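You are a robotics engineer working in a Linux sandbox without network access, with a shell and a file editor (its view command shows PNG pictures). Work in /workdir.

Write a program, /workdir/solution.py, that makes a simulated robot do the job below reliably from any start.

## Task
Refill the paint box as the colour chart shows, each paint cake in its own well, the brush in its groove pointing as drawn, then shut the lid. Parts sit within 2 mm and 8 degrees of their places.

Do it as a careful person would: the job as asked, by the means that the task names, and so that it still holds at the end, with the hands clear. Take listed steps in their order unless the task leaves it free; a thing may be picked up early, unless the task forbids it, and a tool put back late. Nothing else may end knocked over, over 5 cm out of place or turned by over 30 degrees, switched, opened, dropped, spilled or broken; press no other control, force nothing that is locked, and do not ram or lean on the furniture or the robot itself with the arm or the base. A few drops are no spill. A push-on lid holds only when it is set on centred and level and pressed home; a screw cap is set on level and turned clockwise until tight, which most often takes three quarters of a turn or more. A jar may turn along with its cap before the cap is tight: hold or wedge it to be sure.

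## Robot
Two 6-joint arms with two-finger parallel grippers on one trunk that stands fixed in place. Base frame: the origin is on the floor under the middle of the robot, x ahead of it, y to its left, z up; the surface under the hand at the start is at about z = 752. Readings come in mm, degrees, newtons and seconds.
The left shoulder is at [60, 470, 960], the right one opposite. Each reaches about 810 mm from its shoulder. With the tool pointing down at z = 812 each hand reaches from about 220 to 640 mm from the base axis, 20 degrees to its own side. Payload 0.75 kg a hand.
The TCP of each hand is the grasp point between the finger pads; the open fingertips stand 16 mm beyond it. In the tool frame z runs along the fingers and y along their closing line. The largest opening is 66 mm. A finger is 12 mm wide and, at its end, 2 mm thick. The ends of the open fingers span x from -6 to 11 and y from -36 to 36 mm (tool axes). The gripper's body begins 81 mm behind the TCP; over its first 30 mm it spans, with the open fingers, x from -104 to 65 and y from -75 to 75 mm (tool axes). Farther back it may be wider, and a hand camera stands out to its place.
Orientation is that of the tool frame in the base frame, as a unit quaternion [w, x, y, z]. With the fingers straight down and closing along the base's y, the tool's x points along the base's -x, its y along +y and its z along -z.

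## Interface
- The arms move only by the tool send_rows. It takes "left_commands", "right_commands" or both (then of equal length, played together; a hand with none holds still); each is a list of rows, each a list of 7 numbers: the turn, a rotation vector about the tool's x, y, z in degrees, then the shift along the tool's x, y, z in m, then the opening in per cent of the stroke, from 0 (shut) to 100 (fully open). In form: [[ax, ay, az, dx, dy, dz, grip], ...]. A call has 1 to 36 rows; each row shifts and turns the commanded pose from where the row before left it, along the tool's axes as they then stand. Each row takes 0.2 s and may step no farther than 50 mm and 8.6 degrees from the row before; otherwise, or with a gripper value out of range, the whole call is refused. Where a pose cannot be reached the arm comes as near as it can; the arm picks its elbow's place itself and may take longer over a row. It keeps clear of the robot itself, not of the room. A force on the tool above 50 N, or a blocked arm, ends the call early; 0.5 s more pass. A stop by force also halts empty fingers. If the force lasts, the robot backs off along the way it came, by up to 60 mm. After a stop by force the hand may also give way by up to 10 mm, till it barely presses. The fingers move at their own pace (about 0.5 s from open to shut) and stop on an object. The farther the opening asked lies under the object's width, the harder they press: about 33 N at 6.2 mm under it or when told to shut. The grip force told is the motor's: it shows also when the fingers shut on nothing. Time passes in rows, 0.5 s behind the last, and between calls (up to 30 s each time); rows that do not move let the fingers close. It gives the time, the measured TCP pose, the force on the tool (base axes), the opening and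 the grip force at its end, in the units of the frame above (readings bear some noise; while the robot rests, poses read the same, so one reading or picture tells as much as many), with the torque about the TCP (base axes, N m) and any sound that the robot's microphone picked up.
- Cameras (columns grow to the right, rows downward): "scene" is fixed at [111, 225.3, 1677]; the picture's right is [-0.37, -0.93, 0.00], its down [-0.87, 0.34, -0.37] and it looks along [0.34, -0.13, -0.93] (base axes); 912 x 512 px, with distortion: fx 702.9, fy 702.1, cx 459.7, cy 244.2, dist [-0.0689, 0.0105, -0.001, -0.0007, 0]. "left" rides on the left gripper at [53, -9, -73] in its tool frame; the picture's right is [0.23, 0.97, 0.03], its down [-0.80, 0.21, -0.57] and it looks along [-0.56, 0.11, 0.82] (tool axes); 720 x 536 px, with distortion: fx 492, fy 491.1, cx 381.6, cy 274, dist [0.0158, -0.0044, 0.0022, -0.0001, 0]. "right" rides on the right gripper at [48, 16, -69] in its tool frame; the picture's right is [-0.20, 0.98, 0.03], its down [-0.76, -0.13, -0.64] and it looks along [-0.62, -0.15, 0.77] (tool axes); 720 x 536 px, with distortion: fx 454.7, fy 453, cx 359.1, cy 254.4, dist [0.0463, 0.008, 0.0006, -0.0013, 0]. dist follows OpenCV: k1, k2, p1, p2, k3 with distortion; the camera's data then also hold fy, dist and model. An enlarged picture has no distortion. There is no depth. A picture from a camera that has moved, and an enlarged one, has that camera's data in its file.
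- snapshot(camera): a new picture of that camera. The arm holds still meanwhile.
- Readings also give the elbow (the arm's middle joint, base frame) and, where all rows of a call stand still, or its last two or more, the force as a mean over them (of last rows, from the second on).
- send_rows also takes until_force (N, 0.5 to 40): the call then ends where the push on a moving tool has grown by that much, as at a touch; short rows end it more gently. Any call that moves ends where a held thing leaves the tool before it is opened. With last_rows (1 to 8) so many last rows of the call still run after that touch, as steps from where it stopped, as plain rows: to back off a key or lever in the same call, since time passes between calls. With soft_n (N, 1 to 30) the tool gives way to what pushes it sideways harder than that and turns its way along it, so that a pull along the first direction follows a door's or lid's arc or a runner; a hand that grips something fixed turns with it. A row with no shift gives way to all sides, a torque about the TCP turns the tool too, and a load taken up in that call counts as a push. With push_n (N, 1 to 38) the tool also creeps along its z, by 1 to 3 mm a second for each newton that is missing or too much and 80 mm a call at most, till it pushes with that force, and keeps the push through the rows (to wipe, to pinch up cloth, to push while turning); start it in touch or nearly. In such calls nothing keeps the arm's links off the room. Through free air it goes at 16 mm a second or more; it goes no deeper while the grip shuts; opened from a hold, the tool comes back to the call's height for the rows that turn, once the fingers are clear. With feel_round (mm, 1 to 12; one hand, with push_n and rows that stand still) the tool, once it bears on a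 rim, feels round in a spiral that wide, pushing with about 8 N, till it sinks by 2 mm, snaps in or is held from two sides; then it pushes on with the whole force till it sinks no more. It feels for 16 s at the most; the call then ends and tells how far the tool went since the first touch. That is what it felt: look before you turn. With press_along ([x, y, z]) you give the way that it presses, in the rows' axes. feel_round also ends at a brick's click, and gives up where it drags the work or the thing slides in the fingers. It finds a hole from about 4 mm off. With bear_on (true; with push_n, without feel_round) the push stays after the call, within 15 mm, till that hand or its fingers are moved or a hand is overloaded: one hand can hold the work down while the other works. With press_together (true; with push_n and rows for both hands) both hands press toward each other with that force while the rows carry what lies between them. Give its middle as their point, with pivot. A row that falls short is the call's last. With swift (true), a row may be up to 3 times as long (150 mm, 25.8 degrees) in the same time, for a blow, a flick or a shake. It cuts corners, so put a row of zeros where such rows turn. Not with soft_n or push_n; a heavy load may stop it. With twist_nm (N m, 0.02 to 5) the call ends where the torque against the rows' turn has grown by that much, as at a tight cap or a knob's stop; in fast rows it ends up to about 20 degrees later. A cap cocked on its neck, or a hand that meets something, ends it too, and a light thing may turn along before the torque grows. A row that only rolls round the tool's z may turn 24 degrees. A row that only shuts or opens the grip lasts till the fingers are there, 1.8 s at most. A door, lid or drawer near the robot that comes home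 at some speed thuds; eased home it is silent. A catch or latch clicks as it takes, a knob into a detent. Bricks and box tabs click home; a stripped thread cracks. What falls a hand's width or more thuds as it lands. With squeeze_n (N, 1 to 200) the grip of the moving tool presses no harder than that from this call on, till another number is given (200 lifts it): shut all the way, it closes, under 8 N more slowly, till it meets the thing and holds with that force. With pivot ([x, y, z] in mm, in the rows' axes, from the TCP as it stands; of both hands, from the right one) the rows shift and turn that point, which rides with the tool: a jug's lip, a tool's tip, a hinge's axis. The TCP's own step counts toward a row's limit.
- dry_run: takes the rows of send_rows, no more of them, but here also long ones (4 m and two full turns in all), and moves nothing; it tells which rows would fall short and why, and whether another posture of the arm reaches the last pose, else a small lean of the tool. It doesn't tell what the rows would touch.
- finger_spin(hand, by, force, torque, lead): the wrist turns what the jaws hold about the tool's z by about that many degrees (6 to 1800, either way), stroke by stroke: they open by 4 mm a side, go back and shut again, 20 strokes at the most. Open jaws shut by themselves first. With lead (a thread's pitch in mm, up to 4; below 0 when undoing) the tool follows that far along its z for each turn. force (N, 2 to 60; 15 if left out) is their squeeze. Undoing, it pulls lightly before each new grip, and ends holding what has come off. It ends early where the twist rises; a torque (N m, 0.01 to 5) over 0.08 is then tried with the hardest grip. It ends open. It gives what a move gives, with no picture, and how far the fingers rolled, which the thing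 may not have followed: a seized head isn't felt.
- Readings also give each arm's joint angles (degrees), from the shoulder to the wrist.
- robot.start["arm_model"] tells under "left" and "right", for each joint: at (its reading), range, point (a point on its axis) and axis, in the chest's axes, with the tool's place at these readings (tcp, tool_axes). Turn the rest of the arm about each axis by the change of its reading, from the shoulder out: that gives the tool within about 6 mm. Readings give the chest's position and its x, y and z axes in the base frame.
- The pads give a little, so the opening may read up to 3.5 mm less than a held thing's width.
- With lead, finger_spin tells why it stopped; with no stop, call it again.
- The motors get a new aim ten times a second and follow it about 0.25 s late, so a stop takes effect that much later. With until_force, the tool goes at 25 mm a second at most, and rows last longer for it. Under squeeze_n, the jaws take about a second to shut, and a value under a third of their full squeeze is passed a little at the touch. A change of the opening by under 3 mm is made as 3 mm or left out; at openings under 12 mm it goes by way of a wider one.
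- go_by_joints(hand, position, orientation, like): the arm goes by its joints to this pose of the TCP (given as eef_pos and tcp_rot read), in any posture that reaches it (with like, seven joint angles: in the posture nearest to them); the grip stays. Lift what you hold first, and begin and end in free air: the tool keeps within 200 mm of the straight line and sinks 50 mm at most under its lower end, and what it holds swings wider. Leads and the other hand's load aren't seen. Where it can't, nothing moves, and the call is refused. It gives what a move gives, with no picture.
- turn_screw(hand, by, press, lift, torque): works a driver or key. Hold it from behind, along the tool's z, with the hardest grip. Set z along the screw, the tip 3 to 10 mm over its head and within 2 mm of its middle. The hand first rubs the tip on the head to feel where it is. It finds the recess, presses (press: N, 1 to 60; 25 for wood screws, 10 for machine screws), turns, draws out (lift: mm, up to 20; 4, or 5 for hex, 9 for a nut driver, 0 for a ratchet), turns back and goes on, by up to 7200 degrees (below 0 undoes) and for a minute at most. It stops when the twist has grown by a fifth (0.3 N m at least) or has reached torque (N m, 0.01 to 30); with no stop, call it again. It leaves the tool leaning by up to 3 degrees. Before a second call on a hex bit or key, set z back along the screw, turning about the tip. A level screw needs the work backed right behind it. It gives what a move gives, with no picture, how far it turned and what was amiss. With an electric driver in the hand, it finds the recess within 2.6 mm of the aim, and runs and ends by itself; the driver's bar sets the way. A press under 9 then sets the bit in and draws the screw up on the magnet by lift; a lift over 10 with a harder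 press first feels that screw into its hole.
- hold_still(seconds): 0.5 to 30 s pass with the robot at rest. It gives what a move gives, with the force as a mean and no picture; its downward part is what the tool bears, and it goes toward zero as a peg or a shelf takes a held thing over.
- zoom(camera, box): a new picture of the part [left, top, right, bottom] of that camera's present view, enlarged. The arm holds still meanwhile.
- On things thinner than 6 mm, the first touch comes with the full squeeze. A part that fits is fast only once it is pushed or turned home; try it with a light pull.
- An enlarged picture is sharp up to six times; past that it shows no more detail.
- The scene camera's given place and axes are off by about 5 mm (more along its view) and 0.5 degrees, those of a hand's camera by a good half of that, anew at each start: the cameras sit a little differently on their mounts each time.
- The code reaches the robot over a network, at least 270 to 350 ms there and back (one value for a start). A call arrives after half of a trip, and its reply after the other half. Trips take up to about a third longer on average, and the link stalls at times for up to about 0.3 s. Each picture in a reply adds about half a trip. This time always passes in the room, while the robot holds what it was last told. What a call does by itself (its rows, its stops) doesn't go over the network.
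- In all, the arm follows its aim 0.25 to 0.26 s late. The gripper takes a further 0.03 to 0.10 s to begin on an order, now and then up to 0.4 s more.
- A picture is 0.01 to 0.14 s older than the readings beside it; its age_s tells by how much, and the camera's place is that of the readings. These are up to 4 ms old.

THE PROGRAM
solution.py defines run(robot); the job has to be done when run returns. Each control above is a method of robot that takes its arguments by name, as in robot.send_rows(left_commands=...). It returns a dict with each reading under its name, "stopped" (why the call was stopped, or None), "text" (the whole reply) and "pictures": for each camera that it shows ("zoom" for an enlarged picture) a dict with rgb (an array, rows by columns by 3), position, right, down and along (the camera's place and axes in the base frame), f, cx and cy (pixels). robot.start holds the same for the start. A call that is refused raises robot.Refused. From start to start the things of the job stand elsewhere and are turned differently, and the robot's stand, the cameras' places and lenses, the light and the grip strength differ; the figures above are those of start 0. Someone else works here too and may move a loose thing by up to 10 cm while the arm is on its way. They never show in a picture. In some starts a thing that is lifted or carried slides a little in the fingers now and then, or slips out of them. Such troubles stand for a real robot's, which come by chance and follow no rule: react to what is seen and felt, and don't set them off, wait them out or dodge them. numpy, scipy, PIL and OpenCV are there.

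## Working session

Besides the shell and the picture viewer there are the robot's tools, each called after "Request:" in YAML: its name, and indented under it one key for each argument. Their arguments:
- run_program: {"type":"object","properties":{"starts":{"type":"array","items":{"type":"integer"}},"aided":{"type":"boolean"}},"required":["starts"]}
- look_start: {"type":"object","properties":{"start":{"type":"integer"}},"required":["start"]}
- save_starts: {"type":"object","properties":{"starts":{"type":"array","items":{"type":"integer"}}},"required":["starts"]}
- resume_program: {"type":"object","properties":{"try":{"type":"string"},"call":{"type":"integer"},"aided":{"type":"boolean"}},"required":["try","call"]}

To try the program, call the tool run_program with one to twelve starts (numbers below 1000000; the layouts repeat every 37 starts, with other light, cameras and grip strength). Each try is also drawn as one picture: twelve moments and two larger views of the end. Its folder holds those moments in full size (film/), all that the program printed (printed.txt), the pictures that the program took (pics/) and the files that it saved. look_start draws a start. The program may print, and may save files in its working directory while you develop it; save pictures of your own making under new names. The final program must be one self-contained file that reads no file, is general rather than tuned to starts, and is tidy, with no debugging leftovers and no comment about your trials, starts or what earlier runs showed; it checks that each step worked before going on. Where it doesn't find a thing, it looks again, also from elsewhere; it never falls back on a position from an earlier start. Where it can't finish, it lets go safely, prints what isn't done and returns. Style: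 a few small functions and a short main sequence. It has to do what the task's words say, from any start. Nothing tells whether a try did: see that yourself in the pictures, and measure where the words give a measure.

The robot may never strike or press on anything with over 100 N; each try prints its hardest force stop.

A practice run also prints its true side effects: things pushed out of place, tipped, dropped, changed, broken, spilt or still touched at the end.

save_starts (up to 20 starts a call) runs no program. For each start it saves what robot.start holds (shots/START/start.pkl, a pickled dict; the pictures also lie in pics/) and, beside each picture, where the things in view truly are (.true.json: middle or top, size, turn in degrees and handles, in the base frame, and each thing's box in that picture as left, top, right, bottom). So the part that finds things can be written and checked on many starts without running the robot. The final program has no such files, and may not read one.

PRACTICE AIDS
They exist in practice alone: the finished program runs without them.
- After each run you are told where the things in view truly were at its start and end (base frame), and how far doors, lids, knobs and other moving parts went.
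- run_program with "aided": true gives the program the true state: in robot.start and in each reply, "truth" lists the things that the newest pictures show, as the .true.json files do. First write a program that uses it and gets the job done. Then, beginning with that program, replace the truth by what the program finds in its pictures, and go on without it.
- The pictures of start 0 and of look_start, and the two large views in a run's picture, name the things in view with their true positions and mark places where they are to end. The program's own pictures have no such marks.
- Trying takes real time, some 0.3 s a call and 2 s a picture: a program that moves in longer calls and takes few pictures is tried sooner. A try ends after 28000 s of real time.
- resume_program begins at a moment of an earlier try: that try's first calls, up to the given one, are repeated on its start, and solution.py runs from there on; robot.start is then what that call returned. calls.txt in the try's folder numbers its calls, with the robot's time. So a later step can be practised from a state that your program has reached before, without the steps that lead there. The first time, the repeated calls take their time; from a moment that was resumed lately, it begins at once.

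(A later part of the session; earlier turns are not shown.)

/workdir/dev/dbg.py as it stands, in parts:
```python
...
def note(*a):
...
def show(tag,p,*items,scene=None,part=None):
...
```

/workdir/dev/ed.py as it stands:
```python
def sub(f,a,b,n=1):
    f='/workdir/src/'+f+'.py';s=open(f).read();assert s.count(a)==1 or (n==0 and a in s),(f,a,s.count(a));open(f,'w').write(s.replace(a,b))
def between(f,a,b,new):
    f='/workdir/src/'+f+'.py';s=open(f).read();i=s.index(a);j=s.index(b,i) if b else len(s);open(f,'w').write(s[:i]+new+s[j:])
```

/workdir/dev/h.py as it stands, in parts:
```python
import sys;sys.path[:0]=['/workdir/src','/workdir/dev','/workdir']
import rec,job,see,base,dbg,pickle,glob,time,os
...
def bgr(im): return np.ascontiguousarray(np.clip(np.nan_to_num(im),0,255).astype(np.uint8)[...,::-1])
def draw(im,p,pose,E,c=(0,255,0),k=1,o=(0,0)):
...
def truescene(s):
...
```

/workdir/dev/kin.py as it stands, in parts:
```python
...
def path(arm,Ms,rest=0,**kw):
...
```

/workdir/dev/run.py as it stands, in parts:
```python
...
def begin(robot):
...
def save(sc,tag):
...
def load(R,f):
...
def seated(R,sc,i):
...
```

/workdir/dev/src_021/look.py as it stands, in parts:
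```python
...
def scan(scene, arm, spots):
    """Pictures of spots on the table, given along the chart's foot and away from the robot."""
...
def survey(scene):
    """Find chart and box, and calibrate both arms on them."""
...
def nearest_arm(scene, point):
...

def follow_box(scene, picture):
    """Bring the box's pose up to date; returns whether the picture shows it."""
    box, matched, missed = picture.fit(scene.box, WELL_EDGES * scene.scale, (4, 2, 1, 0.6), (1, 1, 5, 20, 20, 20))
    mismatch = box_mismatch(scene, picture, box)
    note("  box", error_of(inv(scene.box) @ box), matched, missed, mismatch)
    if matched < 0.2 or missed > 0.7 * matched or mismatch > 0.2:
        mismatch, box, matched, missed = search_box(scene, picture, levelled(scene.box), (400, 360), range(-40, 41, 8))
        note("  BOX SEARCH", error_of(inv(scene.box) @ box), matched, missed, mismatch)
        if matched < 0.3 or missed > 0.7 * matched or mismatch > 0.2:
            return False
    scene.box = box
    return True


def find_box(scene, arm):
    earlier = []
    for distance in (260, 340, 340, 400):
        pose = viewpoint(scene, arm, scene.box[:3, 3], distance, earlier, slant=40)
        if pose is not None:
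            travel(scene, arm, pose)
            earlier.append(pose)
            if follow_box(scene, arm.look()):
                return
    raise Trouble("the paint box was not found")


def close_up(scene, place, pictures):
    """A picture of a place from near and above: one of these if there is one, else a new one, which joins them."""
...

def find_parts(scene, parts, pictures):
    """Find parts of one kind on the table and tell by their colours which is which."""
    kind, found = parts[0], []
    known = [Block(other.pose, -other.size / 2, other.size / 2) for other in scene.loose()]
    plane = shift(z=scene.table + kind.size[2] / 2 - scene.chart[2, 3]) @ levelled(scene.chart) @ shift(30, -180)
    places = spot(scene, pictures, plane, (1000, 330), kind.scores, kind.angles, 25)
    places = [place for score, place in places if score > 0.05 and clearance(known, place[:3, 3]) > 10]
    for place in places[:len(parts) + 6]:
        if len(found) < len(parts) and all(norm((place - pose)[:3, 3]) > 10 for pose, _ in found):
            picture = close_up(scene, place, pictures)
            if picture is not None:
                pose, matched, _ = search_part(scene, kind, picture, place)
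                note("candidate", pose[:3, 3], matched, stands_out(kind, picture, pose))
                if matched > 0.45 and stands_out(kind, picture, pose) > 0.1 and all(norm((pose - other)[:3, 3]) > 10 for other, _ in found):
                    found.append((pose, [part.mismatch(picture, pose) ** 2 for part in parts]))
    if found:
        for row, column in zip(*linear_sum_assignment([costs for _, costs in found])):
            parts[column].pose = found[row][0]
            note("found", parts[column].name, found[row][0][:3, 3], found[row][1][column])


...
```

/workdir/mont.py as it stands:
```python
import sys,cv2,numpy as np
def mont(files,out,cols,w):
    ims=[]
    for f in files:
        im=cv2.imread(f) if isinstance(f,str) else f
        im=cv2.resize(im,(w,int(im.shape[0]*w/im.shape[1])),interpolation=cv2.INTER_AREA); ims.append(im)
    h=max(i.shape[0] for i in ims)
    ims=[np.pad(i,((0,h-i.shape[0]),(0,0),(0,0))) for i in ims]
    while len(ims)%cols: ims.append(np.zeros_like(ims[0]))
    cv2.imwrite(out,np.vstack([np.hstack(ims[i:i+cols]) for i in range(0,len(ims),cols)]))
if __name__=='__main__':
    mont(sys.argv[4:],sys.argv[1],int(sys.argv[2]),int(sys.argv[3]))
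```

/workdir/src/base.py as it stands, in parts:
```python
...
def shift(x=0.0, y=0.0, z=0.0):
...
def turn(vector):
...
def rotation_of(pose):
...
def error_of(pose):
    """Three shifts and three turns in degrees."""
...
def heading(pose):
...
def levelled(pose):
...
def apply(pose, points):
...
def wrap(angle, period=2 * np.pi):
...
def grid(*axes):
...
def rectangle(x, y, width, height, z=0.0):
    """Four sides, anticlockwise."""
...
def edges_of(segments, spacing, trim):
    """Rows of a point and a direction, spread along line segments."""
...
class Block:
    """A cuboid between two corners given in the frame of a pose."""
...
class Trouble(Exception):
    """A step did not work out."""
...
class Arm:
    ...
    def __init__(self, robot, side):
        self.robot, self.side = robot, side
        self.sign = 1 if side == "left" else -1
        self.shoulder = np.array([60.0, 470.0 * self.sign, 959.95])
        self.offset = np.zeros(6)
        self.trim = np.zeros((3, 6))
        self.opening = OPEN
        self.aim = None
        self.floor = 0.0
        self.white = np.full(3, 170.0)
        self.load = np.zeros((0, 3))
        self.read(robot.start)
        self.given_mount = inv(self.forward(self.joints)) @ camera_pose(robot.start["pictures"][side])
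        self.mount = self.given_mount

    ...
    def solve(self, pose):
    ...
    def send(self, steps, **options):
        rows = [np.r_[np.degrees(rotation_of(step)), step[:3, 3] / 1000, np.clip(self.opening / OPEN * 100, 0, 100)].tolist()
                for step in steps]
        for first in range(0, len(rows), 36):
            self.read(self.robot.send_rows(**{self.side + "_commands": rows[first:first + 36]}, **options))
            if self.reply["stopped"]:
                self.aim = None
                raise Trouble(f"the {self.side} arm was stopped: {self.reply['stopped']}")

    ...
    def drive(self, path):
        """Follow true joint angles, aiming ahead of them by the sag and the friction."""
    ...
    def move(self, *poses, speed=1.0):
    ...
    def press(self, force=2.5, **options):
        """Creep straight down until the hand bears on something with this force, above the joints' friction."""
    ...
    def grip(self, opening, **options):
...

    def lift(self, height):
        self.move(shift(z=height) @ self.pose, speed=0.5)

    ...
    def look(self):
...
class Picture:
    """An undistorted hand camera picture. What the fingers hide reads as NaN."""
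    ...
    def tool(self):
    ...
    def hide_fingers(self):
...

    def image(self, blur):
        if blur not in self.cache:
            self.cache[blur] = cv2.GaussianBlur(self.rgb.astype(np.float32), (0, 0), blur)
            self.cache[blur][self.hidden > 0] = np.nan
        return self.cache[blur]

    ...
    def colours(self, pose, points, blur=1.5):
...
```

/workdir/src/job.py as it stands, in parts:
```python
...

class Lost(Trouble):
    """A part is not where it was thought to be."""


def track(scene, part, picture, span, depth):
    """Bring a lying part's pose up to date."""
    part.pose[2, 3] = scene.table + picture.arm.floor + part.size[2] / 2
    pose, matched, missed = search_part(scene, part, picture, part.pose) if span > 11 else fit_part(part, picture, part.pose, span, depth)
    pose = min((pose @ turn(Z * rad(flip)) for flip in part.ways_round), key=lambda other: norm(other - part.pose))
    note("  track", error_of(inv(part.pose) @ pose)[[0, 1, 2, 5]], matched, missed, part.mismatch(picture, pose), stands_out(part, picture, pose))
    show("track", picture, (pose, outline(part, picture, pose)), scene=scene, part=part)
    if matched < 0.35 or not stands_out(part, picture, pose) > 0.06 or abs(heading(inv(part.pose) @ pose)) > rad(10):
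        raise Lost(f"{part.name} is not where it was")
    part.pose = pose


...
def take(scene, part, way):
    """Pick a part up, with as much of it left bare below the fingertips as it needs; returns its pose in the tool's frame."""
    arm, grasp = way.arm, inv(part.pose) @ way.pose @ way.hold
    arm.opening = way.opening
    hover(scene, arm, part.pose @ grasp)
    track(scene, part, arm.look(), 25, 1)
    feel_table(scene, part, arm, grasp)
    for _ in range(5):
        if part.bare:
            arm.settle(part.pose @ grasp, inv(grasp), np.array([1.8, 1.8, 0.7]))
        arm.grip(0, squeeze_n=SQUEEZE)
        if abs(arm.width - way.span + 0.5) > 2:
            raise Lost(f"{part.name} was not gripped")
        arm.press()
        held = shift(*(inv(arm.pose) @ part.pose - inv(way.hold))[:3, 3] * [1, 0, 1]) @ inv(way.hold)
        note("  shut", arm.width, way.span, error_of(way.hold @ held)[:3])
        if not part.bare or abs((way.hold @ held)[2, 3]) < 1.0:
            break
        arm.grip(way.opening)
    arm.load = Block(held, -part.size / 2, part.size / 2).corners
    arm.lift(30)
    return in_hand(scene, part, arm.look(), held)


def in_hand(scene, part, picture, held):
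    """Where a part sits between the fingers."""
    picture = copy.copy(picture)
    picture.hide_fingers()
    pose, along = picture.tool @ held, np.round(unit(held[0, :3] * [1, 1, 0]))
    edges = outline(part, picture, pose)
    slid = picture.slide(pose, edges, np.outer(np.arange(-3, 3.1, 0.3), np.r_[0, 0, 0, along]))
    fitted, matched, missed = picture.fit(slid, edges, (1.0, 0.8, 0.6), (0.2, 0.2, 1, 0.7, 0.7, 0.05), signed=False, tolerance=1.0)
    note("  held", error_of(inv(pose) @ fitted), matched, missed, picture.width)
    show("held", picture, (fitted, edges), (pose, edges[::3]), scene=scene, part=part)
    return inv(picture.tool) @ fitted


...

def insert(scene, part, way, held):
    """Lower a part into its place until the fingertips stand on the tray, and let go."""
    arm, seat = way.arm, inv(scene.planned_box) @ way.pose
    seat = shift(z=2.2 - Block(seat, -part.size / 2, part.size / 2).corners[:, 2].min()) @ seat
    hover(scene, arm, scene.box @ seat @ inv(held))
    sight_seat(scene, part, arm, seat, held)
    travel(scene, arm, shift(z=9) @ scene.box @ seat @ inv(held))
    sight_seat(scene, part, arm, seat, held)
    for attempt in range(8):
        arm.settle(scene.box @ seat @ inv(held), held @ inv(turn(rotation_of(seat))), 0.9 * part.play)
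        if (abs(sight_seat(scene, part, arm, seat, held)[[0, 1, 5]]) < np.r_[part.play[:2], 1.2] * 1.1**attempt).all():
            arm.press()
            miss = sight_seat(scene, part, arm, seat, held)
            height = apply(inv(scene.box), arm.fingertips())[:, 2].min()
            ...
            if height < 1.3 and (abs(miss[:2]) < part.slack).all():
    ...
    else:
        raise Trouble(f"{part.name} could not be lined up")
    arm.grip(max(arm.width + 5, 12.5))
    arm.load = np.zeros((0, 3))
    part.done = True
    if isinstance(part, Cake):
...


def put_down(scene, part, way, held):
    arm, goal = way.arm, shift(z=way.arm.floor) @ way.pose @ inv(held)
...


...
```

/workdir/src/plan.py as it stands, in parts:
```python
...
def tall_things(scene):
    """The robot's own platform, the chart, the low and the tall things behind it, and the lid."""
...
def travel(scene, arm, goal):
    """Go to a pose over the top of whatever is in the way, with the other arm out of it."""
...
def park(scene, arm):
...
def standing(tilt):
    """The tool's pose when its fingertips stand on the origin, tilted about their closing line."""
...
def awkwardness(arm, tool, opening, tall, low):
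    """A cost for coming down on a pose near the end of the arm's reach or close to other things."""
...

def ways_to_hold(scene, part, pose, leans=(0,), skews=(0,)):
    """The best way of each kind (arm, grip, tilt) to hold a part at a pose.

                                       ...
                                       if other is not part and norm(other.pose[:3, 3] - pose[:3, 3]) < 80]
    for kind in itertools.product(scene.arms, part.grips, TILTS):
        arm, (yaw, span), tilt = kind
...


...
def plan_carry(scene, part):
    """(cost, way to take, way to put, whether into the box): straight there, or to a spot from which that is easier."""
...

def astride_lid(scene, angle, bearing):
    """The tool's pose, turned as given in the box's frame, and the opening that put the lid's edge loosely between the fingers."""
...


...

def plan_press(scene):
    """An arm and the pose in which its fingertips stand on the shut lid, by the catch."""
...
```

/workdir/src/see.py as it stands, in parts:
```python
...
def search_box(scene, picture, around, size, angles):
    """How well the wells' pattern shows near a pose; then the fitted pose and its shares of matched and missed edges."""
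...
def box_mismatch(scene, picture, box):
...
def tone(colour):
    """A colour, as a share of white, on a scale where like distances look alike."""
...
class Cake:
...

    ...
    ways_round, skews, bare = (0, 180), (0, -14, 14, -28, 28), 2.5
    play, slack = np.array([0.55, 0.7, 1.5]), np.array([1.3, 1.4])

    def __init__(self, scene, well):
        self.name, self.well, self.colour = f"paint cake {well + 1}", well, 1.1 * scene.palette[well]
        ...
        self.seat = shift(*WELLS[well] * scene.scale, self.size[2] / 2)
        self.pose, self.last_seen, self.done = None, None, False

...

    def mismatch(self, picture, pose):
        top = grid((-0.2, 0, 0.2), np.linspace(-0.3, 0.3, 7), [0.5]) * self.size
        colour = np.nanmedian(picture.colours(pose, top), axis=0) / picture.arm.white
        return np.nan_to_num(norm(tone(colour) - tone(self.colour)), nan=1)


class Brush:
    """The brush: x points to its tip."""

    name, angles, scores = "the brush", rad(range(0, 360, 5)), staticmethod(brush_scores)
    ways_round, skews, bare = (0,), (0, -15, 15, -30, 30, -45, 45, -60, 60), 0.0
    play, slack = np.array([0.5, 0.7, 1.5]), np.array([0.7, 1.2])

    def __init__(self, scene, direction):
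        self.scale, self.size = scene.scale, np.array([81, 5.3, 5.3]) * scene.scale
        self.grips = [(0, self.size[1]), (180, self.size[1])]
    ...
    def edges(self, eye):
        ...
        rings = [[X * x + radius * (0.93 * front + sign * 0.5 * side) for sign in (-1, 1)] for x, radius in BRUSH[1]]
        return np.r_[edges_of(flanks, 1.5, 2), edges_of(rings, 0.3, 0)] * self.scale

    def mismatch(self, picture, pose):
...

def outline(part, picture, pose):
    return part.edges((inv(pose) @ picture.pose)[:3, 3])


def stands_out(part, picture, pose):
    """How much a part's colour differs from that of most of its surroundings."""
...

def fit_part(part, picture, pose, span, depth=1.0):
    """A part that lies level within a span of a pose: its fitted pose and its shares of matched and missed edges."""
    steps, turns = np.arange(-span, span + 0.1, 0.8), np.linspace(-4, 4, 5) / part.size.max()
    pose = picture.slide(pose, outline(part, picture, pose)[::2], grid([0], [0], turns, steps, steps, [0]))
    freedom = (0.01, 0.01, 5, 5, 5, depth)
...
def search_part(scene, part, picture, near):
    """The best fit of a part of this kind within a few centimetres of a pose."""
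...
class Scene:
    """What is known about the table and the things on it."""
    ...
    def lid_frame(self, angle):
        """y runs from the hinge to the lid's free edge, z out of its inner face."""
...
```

View /workdir/v/a.png

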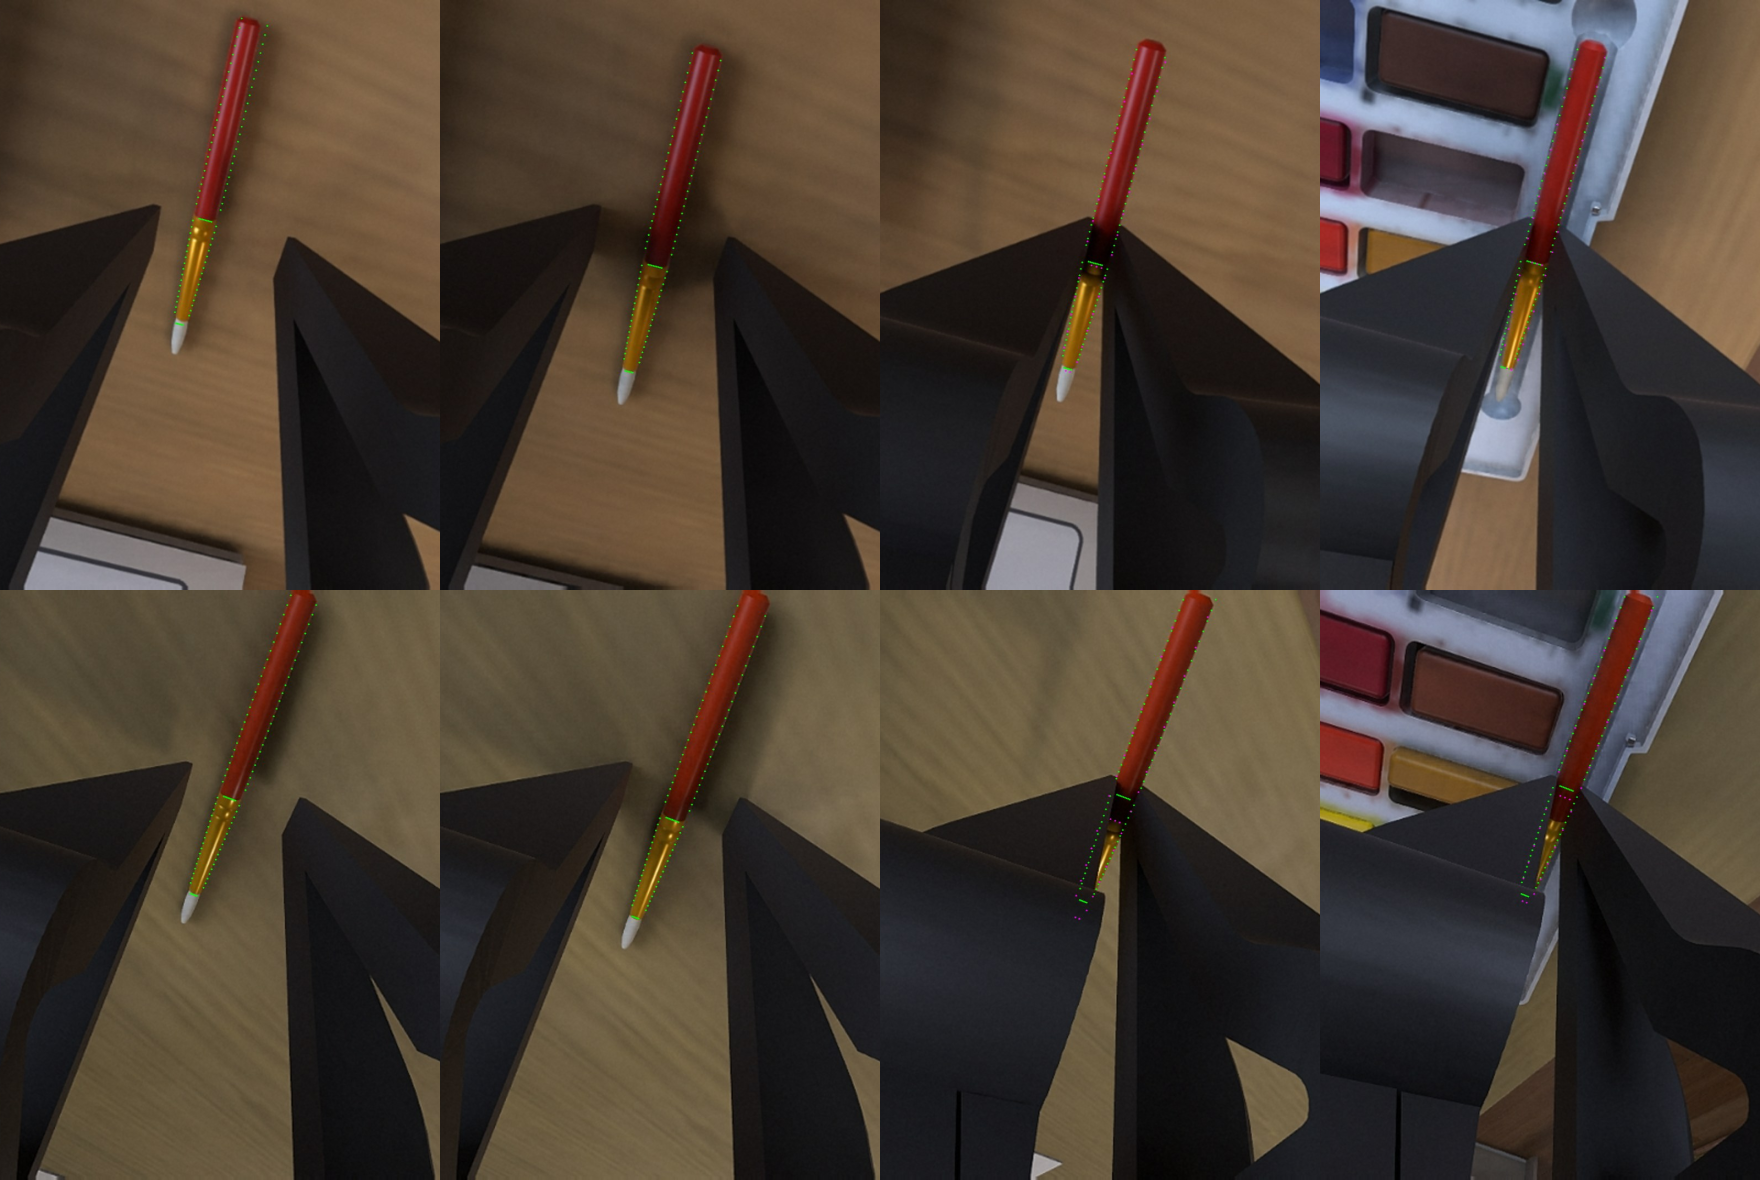

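```bash
cd /workdir; cat > /tmp/e.py <<'EOF'
import sys;sys.path.insert(0,'/workdir/dev')
from ed import *
sub('base','''    def image(self, blur):
''','''    def hues(self):
        """The same picture without its light and shade."""
        other, logs = copy.copy(self), np.log(cv2.GaussianBlur(np.float32(self.rgb), (0, 0), 0.6) + 6)
        other.rgb, other.cache = 128 + 100 * (logs - logs.mean(2, keepdims=True)), {}
        return other

    def image(self, blur):
''')
sub('base','''            if self.reply["stopped"]:
''','''            self.heard.add(self.reply.get("heard"))
            if self.reply["stopped"]:
''')
sub('base','''        self.floor = 0.0
''','''        self.floor = 0.0
        self.heard = set()
''')
between('see','''
    def mismatch(self, picture, pose):
        top =''','''

class Brush''','')
between('see','''
    def mismatch(self, picture, pose):
        return 0.0''','''

def outline''','')
sub('see','''    play, slack = np.array([0.55, 0.7, 1.5]), np.array([1.3, 1.4])
''','''    play, slack = np.array([0.55, 0.7, 1.5]), np.array([1.3, 1.4])
    face, shown = grid((-0.2, 0, 0.2), np.linspace(-0.3, 0.3, 7), [0.5]), staticmethod(copy.copy)
''')
sub('see','''    play, slack = np.array([0.5, 0.7, 1.5]), np.array([0.7, 1.2])
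''','''    play, slack = np.array([0.5, 0.7, 1.5]), np.array([0.7, 1.2])
    face, shown = grid(np.linspace(-0.4, -0.1, 7), [0], [0]), staticmethod(Picture.hues)
    colour = np.array([0.75, 0.2, 0.17])
''')
sub('see','self.pose, self.last_seen, self.done = None, None, False','self.pose, self.last_seen, self.looks, self.done = None, None, None, False',0)
sub('see','''        return np.r_[edges_of(flanks, 1.5, 2), edges_of(rings, 0.3, 0)] * self.scale
''','''        butt = X * BRUSH[0][0][0] + 1.7 * np.sign(eye[0] - BRUSH[0][0][0]) * front
        return np.r_[edges_of(flanks, 1.5, 2), edges_of(rings + [[butt - side, butt + side]], 0.3, 0)] * self.scale
''')
between('see','def stands_out','def fit_part','''def colour_of(part, picture, pose):
    return np.nanmedian(picture.colours(pose, part.face * part.size), axis=0) / picture.arm.white


def mismatch(part, colour):
    return np.nan_to_num(norm(tone(colour) - tone(part.colour)), nan=1)


def stands_out(part, picture, pose):
    """How much a part's colour differs from that of most of its surroundings."""
    around = picture.colours(pose, edges_of(rectangle(0, 0, *part.size[:2] + 10), 3, 0)[:, :3]) / picture.arm.white
    return np.nanpercentile(norm(np.log((around + 0.12) / (colour_of(part, picture, pose) + 0.12)), axis=1), 25)


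''')
sub('see','''    steps, turns = np.arange(-span, span + 0.1, 0.8), np.linspace(-4, 4, 5) / part.size.max()
''','''    picture, steps, turns = part.shown(picture), np.arange(-span, span + 0.1, 0.8), np.linspace(-4, 4, 5) / part.size.max()
''')
sub('job','part.mismatch(picture, pose)','mismatch(part, colour_of(part, picture, pose))')
sub('job','picture = copy.copy(picture)\n    picture.hide_fingers()','picture = part.shown(picture)\n    picture.hide_fingers()')
between('look','def follow_box','def find_box','''def follow_box(scene, picture):
    """Bring the box's pose up to date; returns whether the picture shows it."""
    box, matched, missed = picture.fit(scene.box, WELL_EDGES * scene.scale, (4, 2, 1, 0.6), (1, 1, 5, 20, 20, 20))
    unlike = box_mismatch(scene, picture, box)
    note("  box", error_of(inv(scene.box) @ box), matched, missed, unlike)
    if matched < 0.1 or missed > 0.7 * matched or (unlike > 0.2 and missed > 0.3 * matched):
        unlike, box, matched, missed = search_box(scene, picture, levelled(scene.box), (400, 360), range(-40, 41, 8))
        note("  BOX SEARCH", error_of(inv(scene.box) @ box), matched, missed, unlike)
        if matched < 0.25 or missed > 0.7 * matched or unlike > 0.2:
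            return False
    scene.box = box
    return True


''')
between('look','def find_parts',None,'''def likely_places(scene, parts, pictures):
    """Places that look like a part of this kind: on the table in front of the chart, or near where one was last."""
    kind, ground = parts[0], shift(z=scene.table + parts[0].size[2] / 2 - scene.chart[2, 3]) @ levelled(scene.chart)
    last = [part.last_seen for part in parts if part.pose is None and part.last_seen is not None]
    for score, place in spot(scene, pictures, ground @ shift(30, -160), (1100, 370), kind.scores, kind.angles, 30):
        depth = (inv(ground) @ place)[1, 3]
        if score > 0.05 and depth > -292 and (depth < -35 or any(norm(place[:2, 3] - seen[:2]) < 115 for seen in last)):
            yield place


def find_parts(scene, parts, pictures):
    """Find those of some parts of one kind whose places are unknown, and tell by their colours which is which."""
    kind, doubts = parts[0], 0
    found = [(part.pose, part.looks) for part in parts if part.pose is not None]

    def is_new(pose):
        return all(norm((pose - other)[:3, 3]) > 11 for other, _ in found)

    for place in filter(is_new, likely_places(scene, parts, pictures)):
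        picture = close_up(scene, place, pictures) if len(found) < len(parts) and doubts < 8 else None
        if picture is not None:
            pose, matched, _ = search_part(scene, kind, picture, place)
            colour = colour_of(kind, picture, pose)
            note("candidate", pose[:3, 3], matched, stands_out(kind, picture, pose), min(mismatch(part, colour) for part in parts), colour)
            if matched > 0.45 and stands_out(kind, picture, pose) > 0.2 and is_new(pose) and min(mismatch(part, colour) for part in parts) < 0.7:
                found.append((pose, colour))
            else:
                doubts += 1
    if found:
        for part in parts:
            part.pose = None
        for row, column in zip(*linear_sum_assignment([[mismatch(part, colour) ** 2 for part in parts] for _, colour in found])):
            parts[column].pose, parts[column].looks = found[row]
            note("found", parts[column].name, found[row][0][:3, 3], mismatch(parts[column], found[row][1]))


def search(scene, parts):
    """Look for the missing ones of some parts of one kind: round where they were last, then all over the table."""
    ground = levelled(scene.chart)
    near = [apply(inv(ground), part.last_seen)[:2] for part in parts if part.pose is None and part.last_seen is not None]
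    for spots in ([np.clip(spot + (side, 0), (-300, -250), (330, -130)) for spot in near for side in (-50, 50)],
                  grid((330, 190, 50, -90, -230), (-120, -250))):
        pictures = []
        for spot in spots if any(part.pose is None for part in parts) else []:
            pictures += scan(scene, nearest_arm(scene, apply(ground, (*spot, 0))), [spot])
        if pictures:
            find_parts(scene, parts, pictures)
''')
EOF
python /tmp/e.py
cat > t36.py <<'EOF'
import sys;sys.path.insert(0,'dev')
from h import *
rng=np.random.default_rng(0);ims=[]
for run,ns in (('021_start0',[722,724,726,730,734,748]),('021_start5',[670,672,674,678,682,690])):
    sc=pickle.load(open(f'runs/{run}/scene_found.pkl','rb'));b=sc.parts[12];P=pictures(run,ns);pose=b.pose
    for i,n in enumerate(ns):
        c,data,mv,T=P[n];a=sc.arms[c=='right'];a.width=mv[c+'_grip_width'];p=Picture(a,data)
        if i<3:
            pose,m,ms=fit_part(b,p,pose,6,1)
            E=[error_of(inv(pose)@fit_part(b,p,pose@shift(*rng.uniform(-3,3,2)),5,.3)[0])[[0,1,5]] for k in range(8)]
            held=inv(p.tool)@pose;print(n,m,ms,np.abs(E).max(0),colour_of(b,p,pose),pose[:3,3]);q=pose
        else:
            if i==3:
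                held[1,3]=0;held=shift(*held[:3,3])@turn(Z*-wrap(heading(held),np.pi))@turn(rotation_of(held))
            h2=in_hand(sc,b,p,held);q=p.tool@h2;dbg.LOG=open('/dev/null','w')
            print('   ',np.array([error_of(inv(h2)@in_hand(sc,b,p,held@shift(d)))[0] for d in (-2,-1,1,2)]));dbg.LOG=None
        if i in(1,2,3,5):
            hp=p.hues();im=cv2.resize(bgr(hp.rgb)[:400,250:550],None,fx=1.4,fy=1.4);ims.append(draw(im,p,q,outline(b,p,q),k=1.4,o=(250,0)))
cv2.imwrite('v/a.png',np.vstack([np.hstack(ims[:4]),np.hstack(ims[4:])]))
EOF
python t36.py
```

```text
722 0.7641509433962265 0.10377358490566035 [1.15 0.01 0.06] [0.76 0.22 0.20] [437.51 300.05 753.50]
724 0.8490566037735849 0.15094339622641506 [0.01 0.13 0.25] [0.79 0.17 0.13] [438.99 300.40 751.84]
726 0.7264150943396226 0.2735849056603774 [0.01 0.01 0.03] [0.61 0.11 0.07] [439.30 300.44 751.38]
  held [-0.68 0.06 0.01 0.00 -0.09 0.17] 0.59 0.07 4.20
    [-0.01 -0.00 -0.01 -0.00]
  held [-0.65 0.13 0.00 -0.00 -0.09 -0.03] 0.52 0.14 4.20
    [-0.02 -0.00 -0.02 -0.00]
  held [-0.74 0.13 0.01 -0.00 -0.08 -0.05] 0.55 0.11 4.20
    [-0.17 -0.04 -0.17 -0.04]
670 0.8490566037735849 0.037735849056603765 [0.01 0.00 0.01] [0.94 0.29 0.13] [526.27 339.35 753.61]
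672 0.6037735849056604 0.339622641509434 [0.72 0.05 0.04] [0.75 0.20 0.06] [526.61 339.76 752.80]
674 0.5943396226415094 0.3584905660377359 [0.02 0.26 0.46] [0.83 0.22 0.07] [526.49 339.59 752.42]
  held [0.04 0.12 -0.00 -0.00 -0.03 0.04] 0.42 0.01 4.40
    [0.00 0.82 0.00 0.82]
  held [-0.01 0.09 -0.00 -0.00 -0.03 -0.12] 0.40 0.03 4.40
    [0.00 0.00 0.00 0.00]
  held [0.01 0.10 -0.00 -0.00 -0.03 -0.09] 0.41 0.02 4.40
    [0.00 0.00 0.00 0.00]
```

View /workdir/v/a.png

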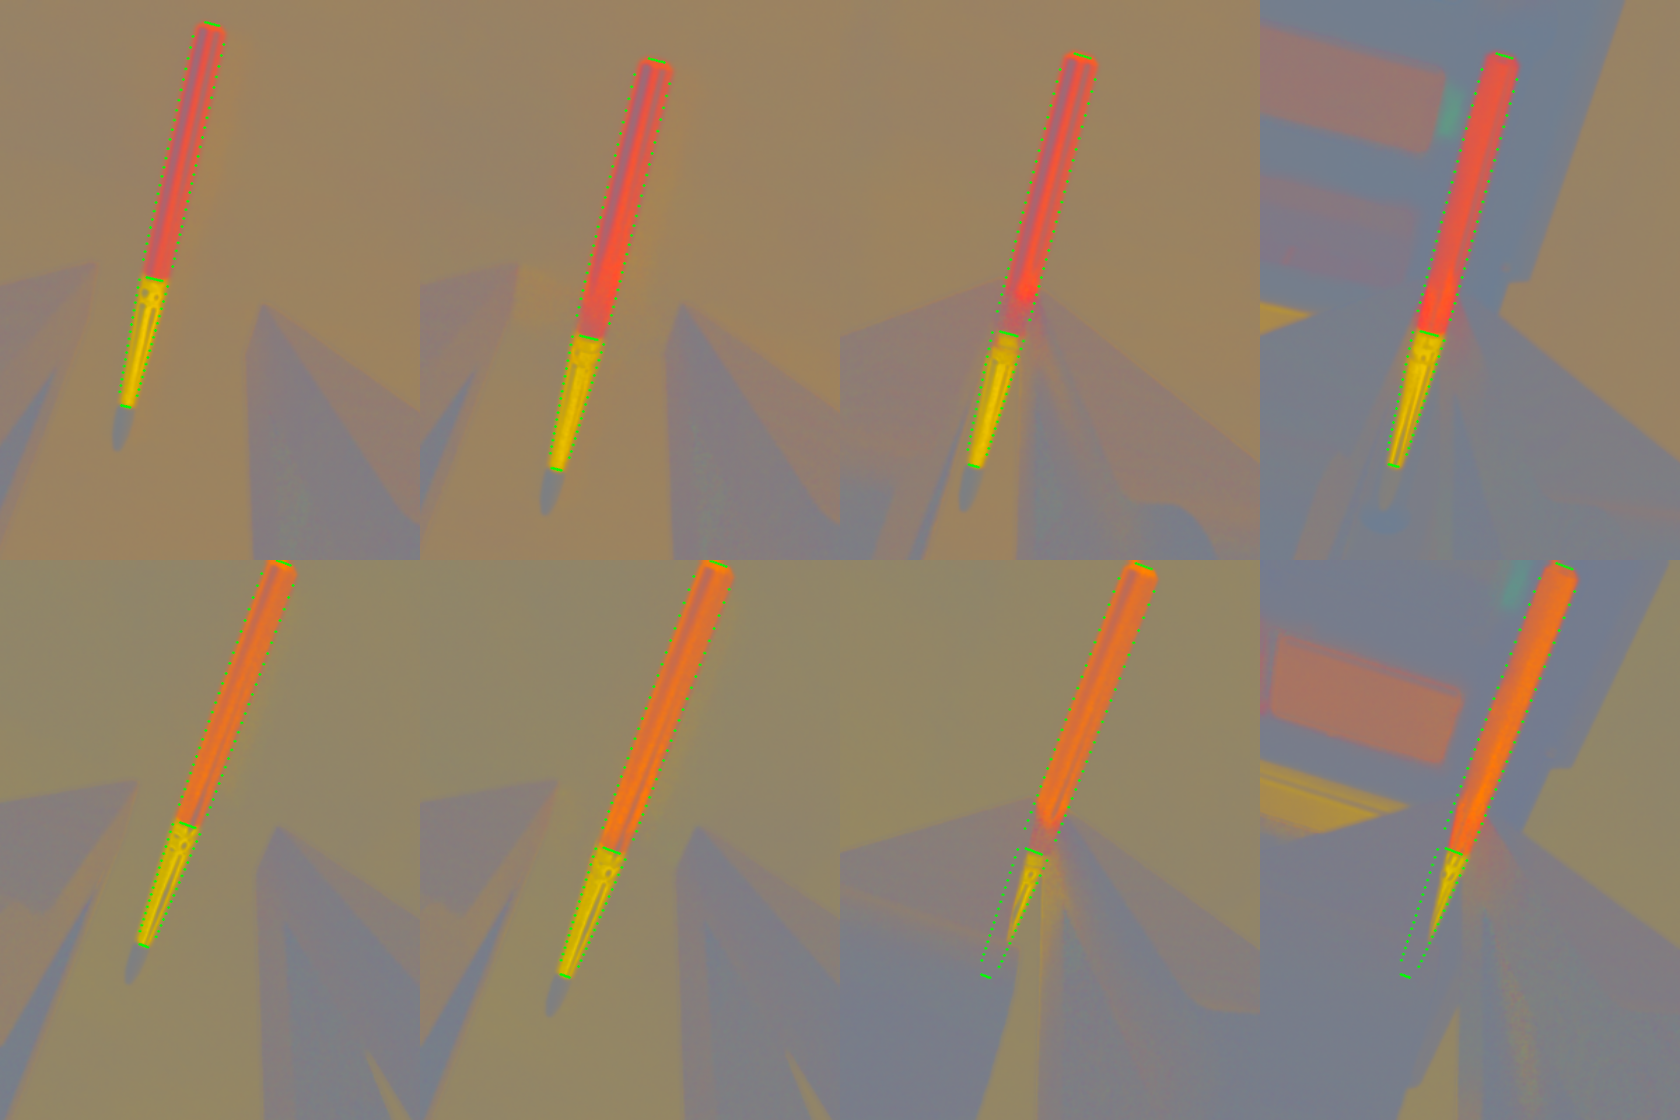

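```bash
cd /workdir; cat > /tmp/e.py <<'EOF'
import sys;sys.path.insert(0,'/workdir/dev')
from ed import *
between('plan','def astride_lid','def plan_press','''def plan_rest(scene, part, kind):
    """A way to put a part back on the table as it is held."""
    ways = [ways_to_hold(scene, part, shift(*spot) @ turn(Z * rad(yaw)), kinds=[kind])[kind]
            for spot in free_spots(scene, part) for yaw in range(0, 360 // len(part.ways_round), 30)]
    return min(ways, key=lambda way: way.cost + norm((way.pose - scene.box)[:3, 3]) / 150)


def astride_lid(scene, frame):
    """Frames parallel to this one along which fingertips astride the lid's edge lead it down, and their opening."""
    section = np.r_[grid([0], np.arange(90.4, 0, -1), (-6, 1)), [(0, 91, 5)]] * scene.scale
    angles, gaps = np.linspace(np.degrees(scene.lid), 15, 28), []
    for angle in angles:
        lid = inv(frame) @ scene.lid_frame(rad(angle))
        # The fingers draw out as the lid sinks, so that its edge cannot wedge against them.
        depth = min(np.interp(angle, (15, 65), (0, 26)), max(8, 34 * lid[2, 1] ** 3))
        points = apply(lid, section)
        level = points[[0, -1], 2].min() - depth
        gaps.append((*np.percentile(points[points[:, 2] > level - 2, 1], (0, 100)), level))
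    front, back, levels = np.transpose(gaps)
    opening = np.clip((back - front)[angles > 35].max() + 10, 44, OPEN)
    spare = np.maximum(opening - (back - front) - 4, 0) * np.interp(angles, (60, 80, 112, 122), (1, -1, -1, 0))
    middles = np.minimum((front + back + spare) / 2, np.where(angles < 60, front + opening / 2 - 2, np.inf))
    return [frame @ shift(0, middle, level) for middle, level in zip(middles, levels)], opening


def plan_sweep(scene):
    """An arm, and the poses and the opening with which it can guide the lid down."""
    best, others = (np.inf, None, None, None), tall_things(scene)[:-len(LID)]
    for along, lean in itertools.product((0, -25, 25, -50, 50), (0, 15, 30, 42, -15)):
        frames, opening = astride_lid(scene, scene.box @ shift(along) @ turn(X * rad(lean)))
        for arm, flip, tilt in itertools.product(scene.arms, (0, np.pi), TILTS):
            poses = [frame @ turn(Z * flip) @ standing(tilt) for frame in frames]
            cost = (along / 40) ** 2 + ((lean - 8) / 25) ** 2 + (tilt / rad(30)) ** 2
            if cost < best[0]:
                cost += max(awkwardness(arm, pose, opening, others, []) for pose in poses[::3])
                best = (cost, arm, poses, opening) if cost < best[0] else best
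    return best


''')
sub('plan','def ways_to_hold(scene, part, pose, leans=(0,), skews=(0,)):','def ways_to_hold(scene, part, pose, leans=(0,), skews=(0,), kinds=None):')
sub('plan','for kind in itertools.product(scene.arms, part.grips, TILTS):','for kind in kinds or itertools.product(scene.arms, part.grips, TILTS):')
sub('base','''        self.load = np.zeros((0, 3))
''','''        self.held, self.load = None, np.zeros((0, 3))
''')
sub('base','''    def lift(self, height):
''','''    def release(self, opening):
        self.held, self.load = None, np.zeros((0, 3))
        self.grip(opening)

    def lift(self, height):
''')
sub('base','self.move(shift(z=height) @ self.pose, speed=0.5)','self.move(shift(z=height) @ self.pose, speed=0.5)')
between('job','class Lost','def track','')
sub('job','raise Lost','raise Trouble',0)
sub('job','''    arm.load = Block(held, -part.size / 2, part.size / 2).corners
    arm.lift(30)
    return in_hand(scene, part, arm.look(), held)
''','''    arm.held, arm.load = held, Block(held, -part.size / 2, part.size / 2).corners
    arm.lift(30)
    arm.held = in_hand(scene, part, arm.look(), held)
''')
sub('job','''as it needs; returns its pose in the tool's frame."""''','''as it needs."""''')
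sub('job','def insert(scene, part, way, held):','def insert(scene, part, arm, seat):')
sub('job','''    arm, seat = way.arm, inv(scene.planned_box) @ way.pose
''','''    held = arm.held
''')
sub('job','''    arm.grip(max(arm.width + 5, 12.5))
    arm.load = np.zeros((0, 3))
''','''    arm.release(max(arm.width + 5, 12.5))
''')
between('job','def put_down',None,'''def put_down(scene, part, way):
    arm, goal = way.arm, shift(z=way.arm.floor) @ way.pose @ inv(way.arm.held)
    travel(scene, arm, shift(z=25) @ goal)
    arm.move(shift(z=5) @ goal, speed=0.4)
    arm.press()
    part.pose = levelled(arm.pose @ arm.held)
    arm.release(arm.width + 12)
    arm.lift(30)


def recover(scene, part, way):
    """After a mishap: put a part that is still held back on the table, or else count it as missing."""
    arm = way.arm
    if arm.held is None or arm.width < way.span - 2.5:
        part.pose, part.last_seen = None, (part.pose if arm.held is None else arm.pose)[:3, 3]
        arm.release(arm.width + 8)
    arm.lift(40)
    if arm.held is None:
        arm.opening = OPEN
        find_box(scene, nearest_arm(scene, scene.box[:3, 3]))
    else:
        find_box(scene, arm)
        put_down(scene, part, plan_rest(scene, part, way.kind))


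def carry(scene, part):
    """Take a part to its place in the box, or to a spot from which that is easier."""
    cost, taking, putting, home = plan_carry(scene, part)
    note("CARRY", part.name, cost, taking.arm.side, taking.span, np.degrees(taking.kind[2]), home, error_of(inv(part.pose) @ taking.pose)[3:], taking.cost, putting.cost)
    if cost == np.inf:
        return
    seat = inv(scene.box) @ putting.pose
    try:
        take(scene, part, taking)
        if home:
            insert(scene, part, taking.arm, seat)
        else:
            put_down(scene, part, putting)
    except Trouble as trouble:
        print(f"Trying again: {trouble}")
        note("TROUBLE", trouble)
        show("trouble", taking.arm.look(), scene=scene, part=part)
        recover(scene, part, taking)


def fill(scene, parts):
    """Bring parts of one kind into the box, the nearest first."""
    tries = collections.Counter()
    while todo := [part for part in parts if not part.done and tries[part] < 6]:
        missing = [part for part in todo if part.pose is None]
        if missing:
            search(scene, [part for part in parts if not part.done])
            tries.update(3 * [part for part in missing if part.pose is None])
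        else:
            part = min(todo, key=lambda part: (tries[part] // 2, norm((part.pose - scene.box)[:3, 3])))
            tries[part] += 1
            carry(scene, part)


def lower_lid(scene):
    """Lead the lid down between the open fingers, until the wells no longer show."""
    for _ in range(4):
        find_box(scene, nearest_arm(scene, scene.box[:3, 3]))
        box, (cost, arm, poses, opening) = scene.box, plan_sweep(scene)
        note("SWEEP", cost, opening)
        if cost == np.inf:
            break
        arm.opening = opening
        travel(scene, arm, shift(z=45) @ poses[0])
        follow_box(scene, arm.look())
        if norm((scene.box - box)[:3, 3]) < 8:
            arm.move(poses[0], speed=0.4)
            arm.drive([arm.solve(pose) for pose in poses])
            arm.lift(60)
            show("lid", arm.look(), scene=scene)
            if not follow_box(scene, arm.look()):
                scene.lid = 0.0
                return
    raise Trouble("the lid could not be lowered")


def latch_lid(scene):
    """Press on the lid by its catch, harder each time, until it clicks."""
    _, arm, pose = plan_press(scene)
    arm.opening = 0
    travel(scene, arm, shift(z=30) @ pose)
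    arm.move(shift(z=9) @ pose, speed=0.4)
    for force in (4, 12, 20, 28, 36):
        arm.press(force)
        note("  pressed", force, arm.heard, (arm.pose - pose)[:3, 3])
        if any("click" in str(other.heard) for other in scene.arms) or (pose - arm.pose)[2, 3] > 6:
            break
    arm.lift(60)
    if not any("click" in str(other.heard) for other in scene.arms):
        raise Trouble("the lid did not click shut")


def run(robot):
    scene = Scene(robot)
    try:
        survey(scene)
        cakes, brush = scene.parts[:-1], scene.parts[-1:]
        find_parts(scene, brush, scene.pictures)
        find_parts(scene, cakes, scene.pictures)
        fill(scene, cakes)
        fill(scene, brush)
        if not all(part.done for part in scene.parts):
            raise Trouble("the lid stays open without " + ", ".join(part.name for part in scene.parts if not part.done))
        lower_lid(scene)
        latch_lid(scene)
    except (Trouble, robot.Refused) as trouble:
        print(f"Not done: {trouble}")
    if scene.busy is not None:
        park(scene, scene.busy)
''')
EOF
python /tmp/e.py
cat > dev/drv_full.py <<'EOF'
import sys;sys.path[:0]=['/workdir/src','/workdir/dev']
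import run as dev,job
def run(robot):
    R=dev.begin(robot);dev.hooks(R);job.run(R)
EOF
cat >> dev/run.py <<'EOF'
def hooks(R):
    def wrap_(name,before=None,after=None):
        f=getattr(job,name)
        def g(*a,**k):
            if before: before(*a)
            r=f(*a,**k)
            if after: after(*a)
            return r
        setattr(job,name,g)
    def mark(sc,tag): R.hold_still(seconds=.5);save(sc,tag)
    wrap_('fill',lambda sc,ps:mark(sc,'found' if len(ps)>1 else 'cakes'))
    wrap_('carry',lambda sc,p:save(sc,str(R.n)),lambda sc,p:p.done and dbg.note('RESULT',p.name,seated(R,sc,sc.parts.index(p))))
    wrap_('lower_lid',lambda sc:mark(sc,'full'))
EOF
cp dev/drv_full.py solution.py
cat > t37.py <<'EOF'
import sys;sys.path.insert(0,'dev')
from h import *
for s in map(int,sys.argv[1:]):
    sc=truescene(s);t0=time.time();c,a,P,o=plan_sweep(sc);print(s,'%.1f'%c,a and a.side,o and round(o),'%.1f'%plan_press(sc)[0],'%.1fs'%(time.time()-t0),end=' | ')
F,o=astride_lid(sc,sc.box);print(o,np.array([(inv(sc.box)@f)[1:3,3] for f in F]).round().astype(int).tolist())
EOF
python t37.py $(seq 0 36)
```

```text
0 0.1 left 44 0.0 0.7s | 1 0.1 left 44 0.0 0.7s | 2 0.1 left 44 0.0 0.7s | 3 0.1 left 44 0.0 0.7s | 4 0.1 left 44 0.0 0.7s | 5 0.4 left 44 0.0 0.8s | 6 0.1 left 44 0.0 0.7s | 7 0.1 left 44 0.0 0.8s | 8 0.1 left 44 0.0 0.7s | 9 0.1 left 44 0.0 0.7s | Traceback (most recent call last):
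  File "/workdir/t37.py", line 4, in <module>
    sc=truescene(s);t0=time.time();c,a,P,o=plan_sweep(sc);print(s,'%.1f'%c,a and a.side,o and round(o),'%.1f'%plan_press(sc)[0],'%.1fs'%(time.time()-t0),end=' | ')
  File "/workdir/dev/h.py", line 13, in truescene
    sc=Scene(R);t=rec.layout(s);b=t['watercolour paint box'];c=t['colour chart']
                                                               ~^^^^^^^^^^^^^^^^
KeyError: 'colour chart'
```

```bash
cd /workdir; sed -i 's/^    sc=truescene(s);t0/    try: sc=truescene(s)\n    except KeyError: continue\n    t0/; s/,a and a.side,o and/,o and/; s/,.%.1fs.%(time.time()-t0)//' t37.py; python t37.py $(seq 10 36)
```

```text
11 0.1 44 0.0 | 12 0.8 44 0.0 | 13 0.1 44 0.0 | 15 0.1 44 0.0 | 17 0.1 44 0.0 | 18 0.1 44 0.0 | 19 0.1 44 0.0 | 20 0.1 44 0.0 | 21 0.1 44 0.0 | 22 0.1 44 0.0 | 23 0.1 44 0.0 | 24 0.1 44 0.0 | 25 0.1 44 0.0 | 26 0.1 44 0.0 | 27 0.1 44 0.0 | 28 0.1 44 0.0 | 29 0.1 44 0.0 | 30 0.1 44 0.0 | 31 0.1 44 0.0 | 32 0.1 44 0.0 | 33 0.1 44 0.0 | 34 0.1 44 0.0 | 35 0.1 44 0.0 | 36 0.1 44 0.0 | 44.0 [[79, 52], [71, 53], [62, 53], [55, 56], [49, 58], [43, 60], [38, 61], [32, 62], [26, 63], [22, 63], [18, 62], [16, 61], [16, 59], [16, 57], [15, 54], [13, 54], [10, 53], [5, 52], [1, 51], [-4, 49], [-8, 47], [-11, 45], [-15, 40], [-18, 35], [-20, 31], [-23, 28], [-24, 24], [-26, 20]]
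```

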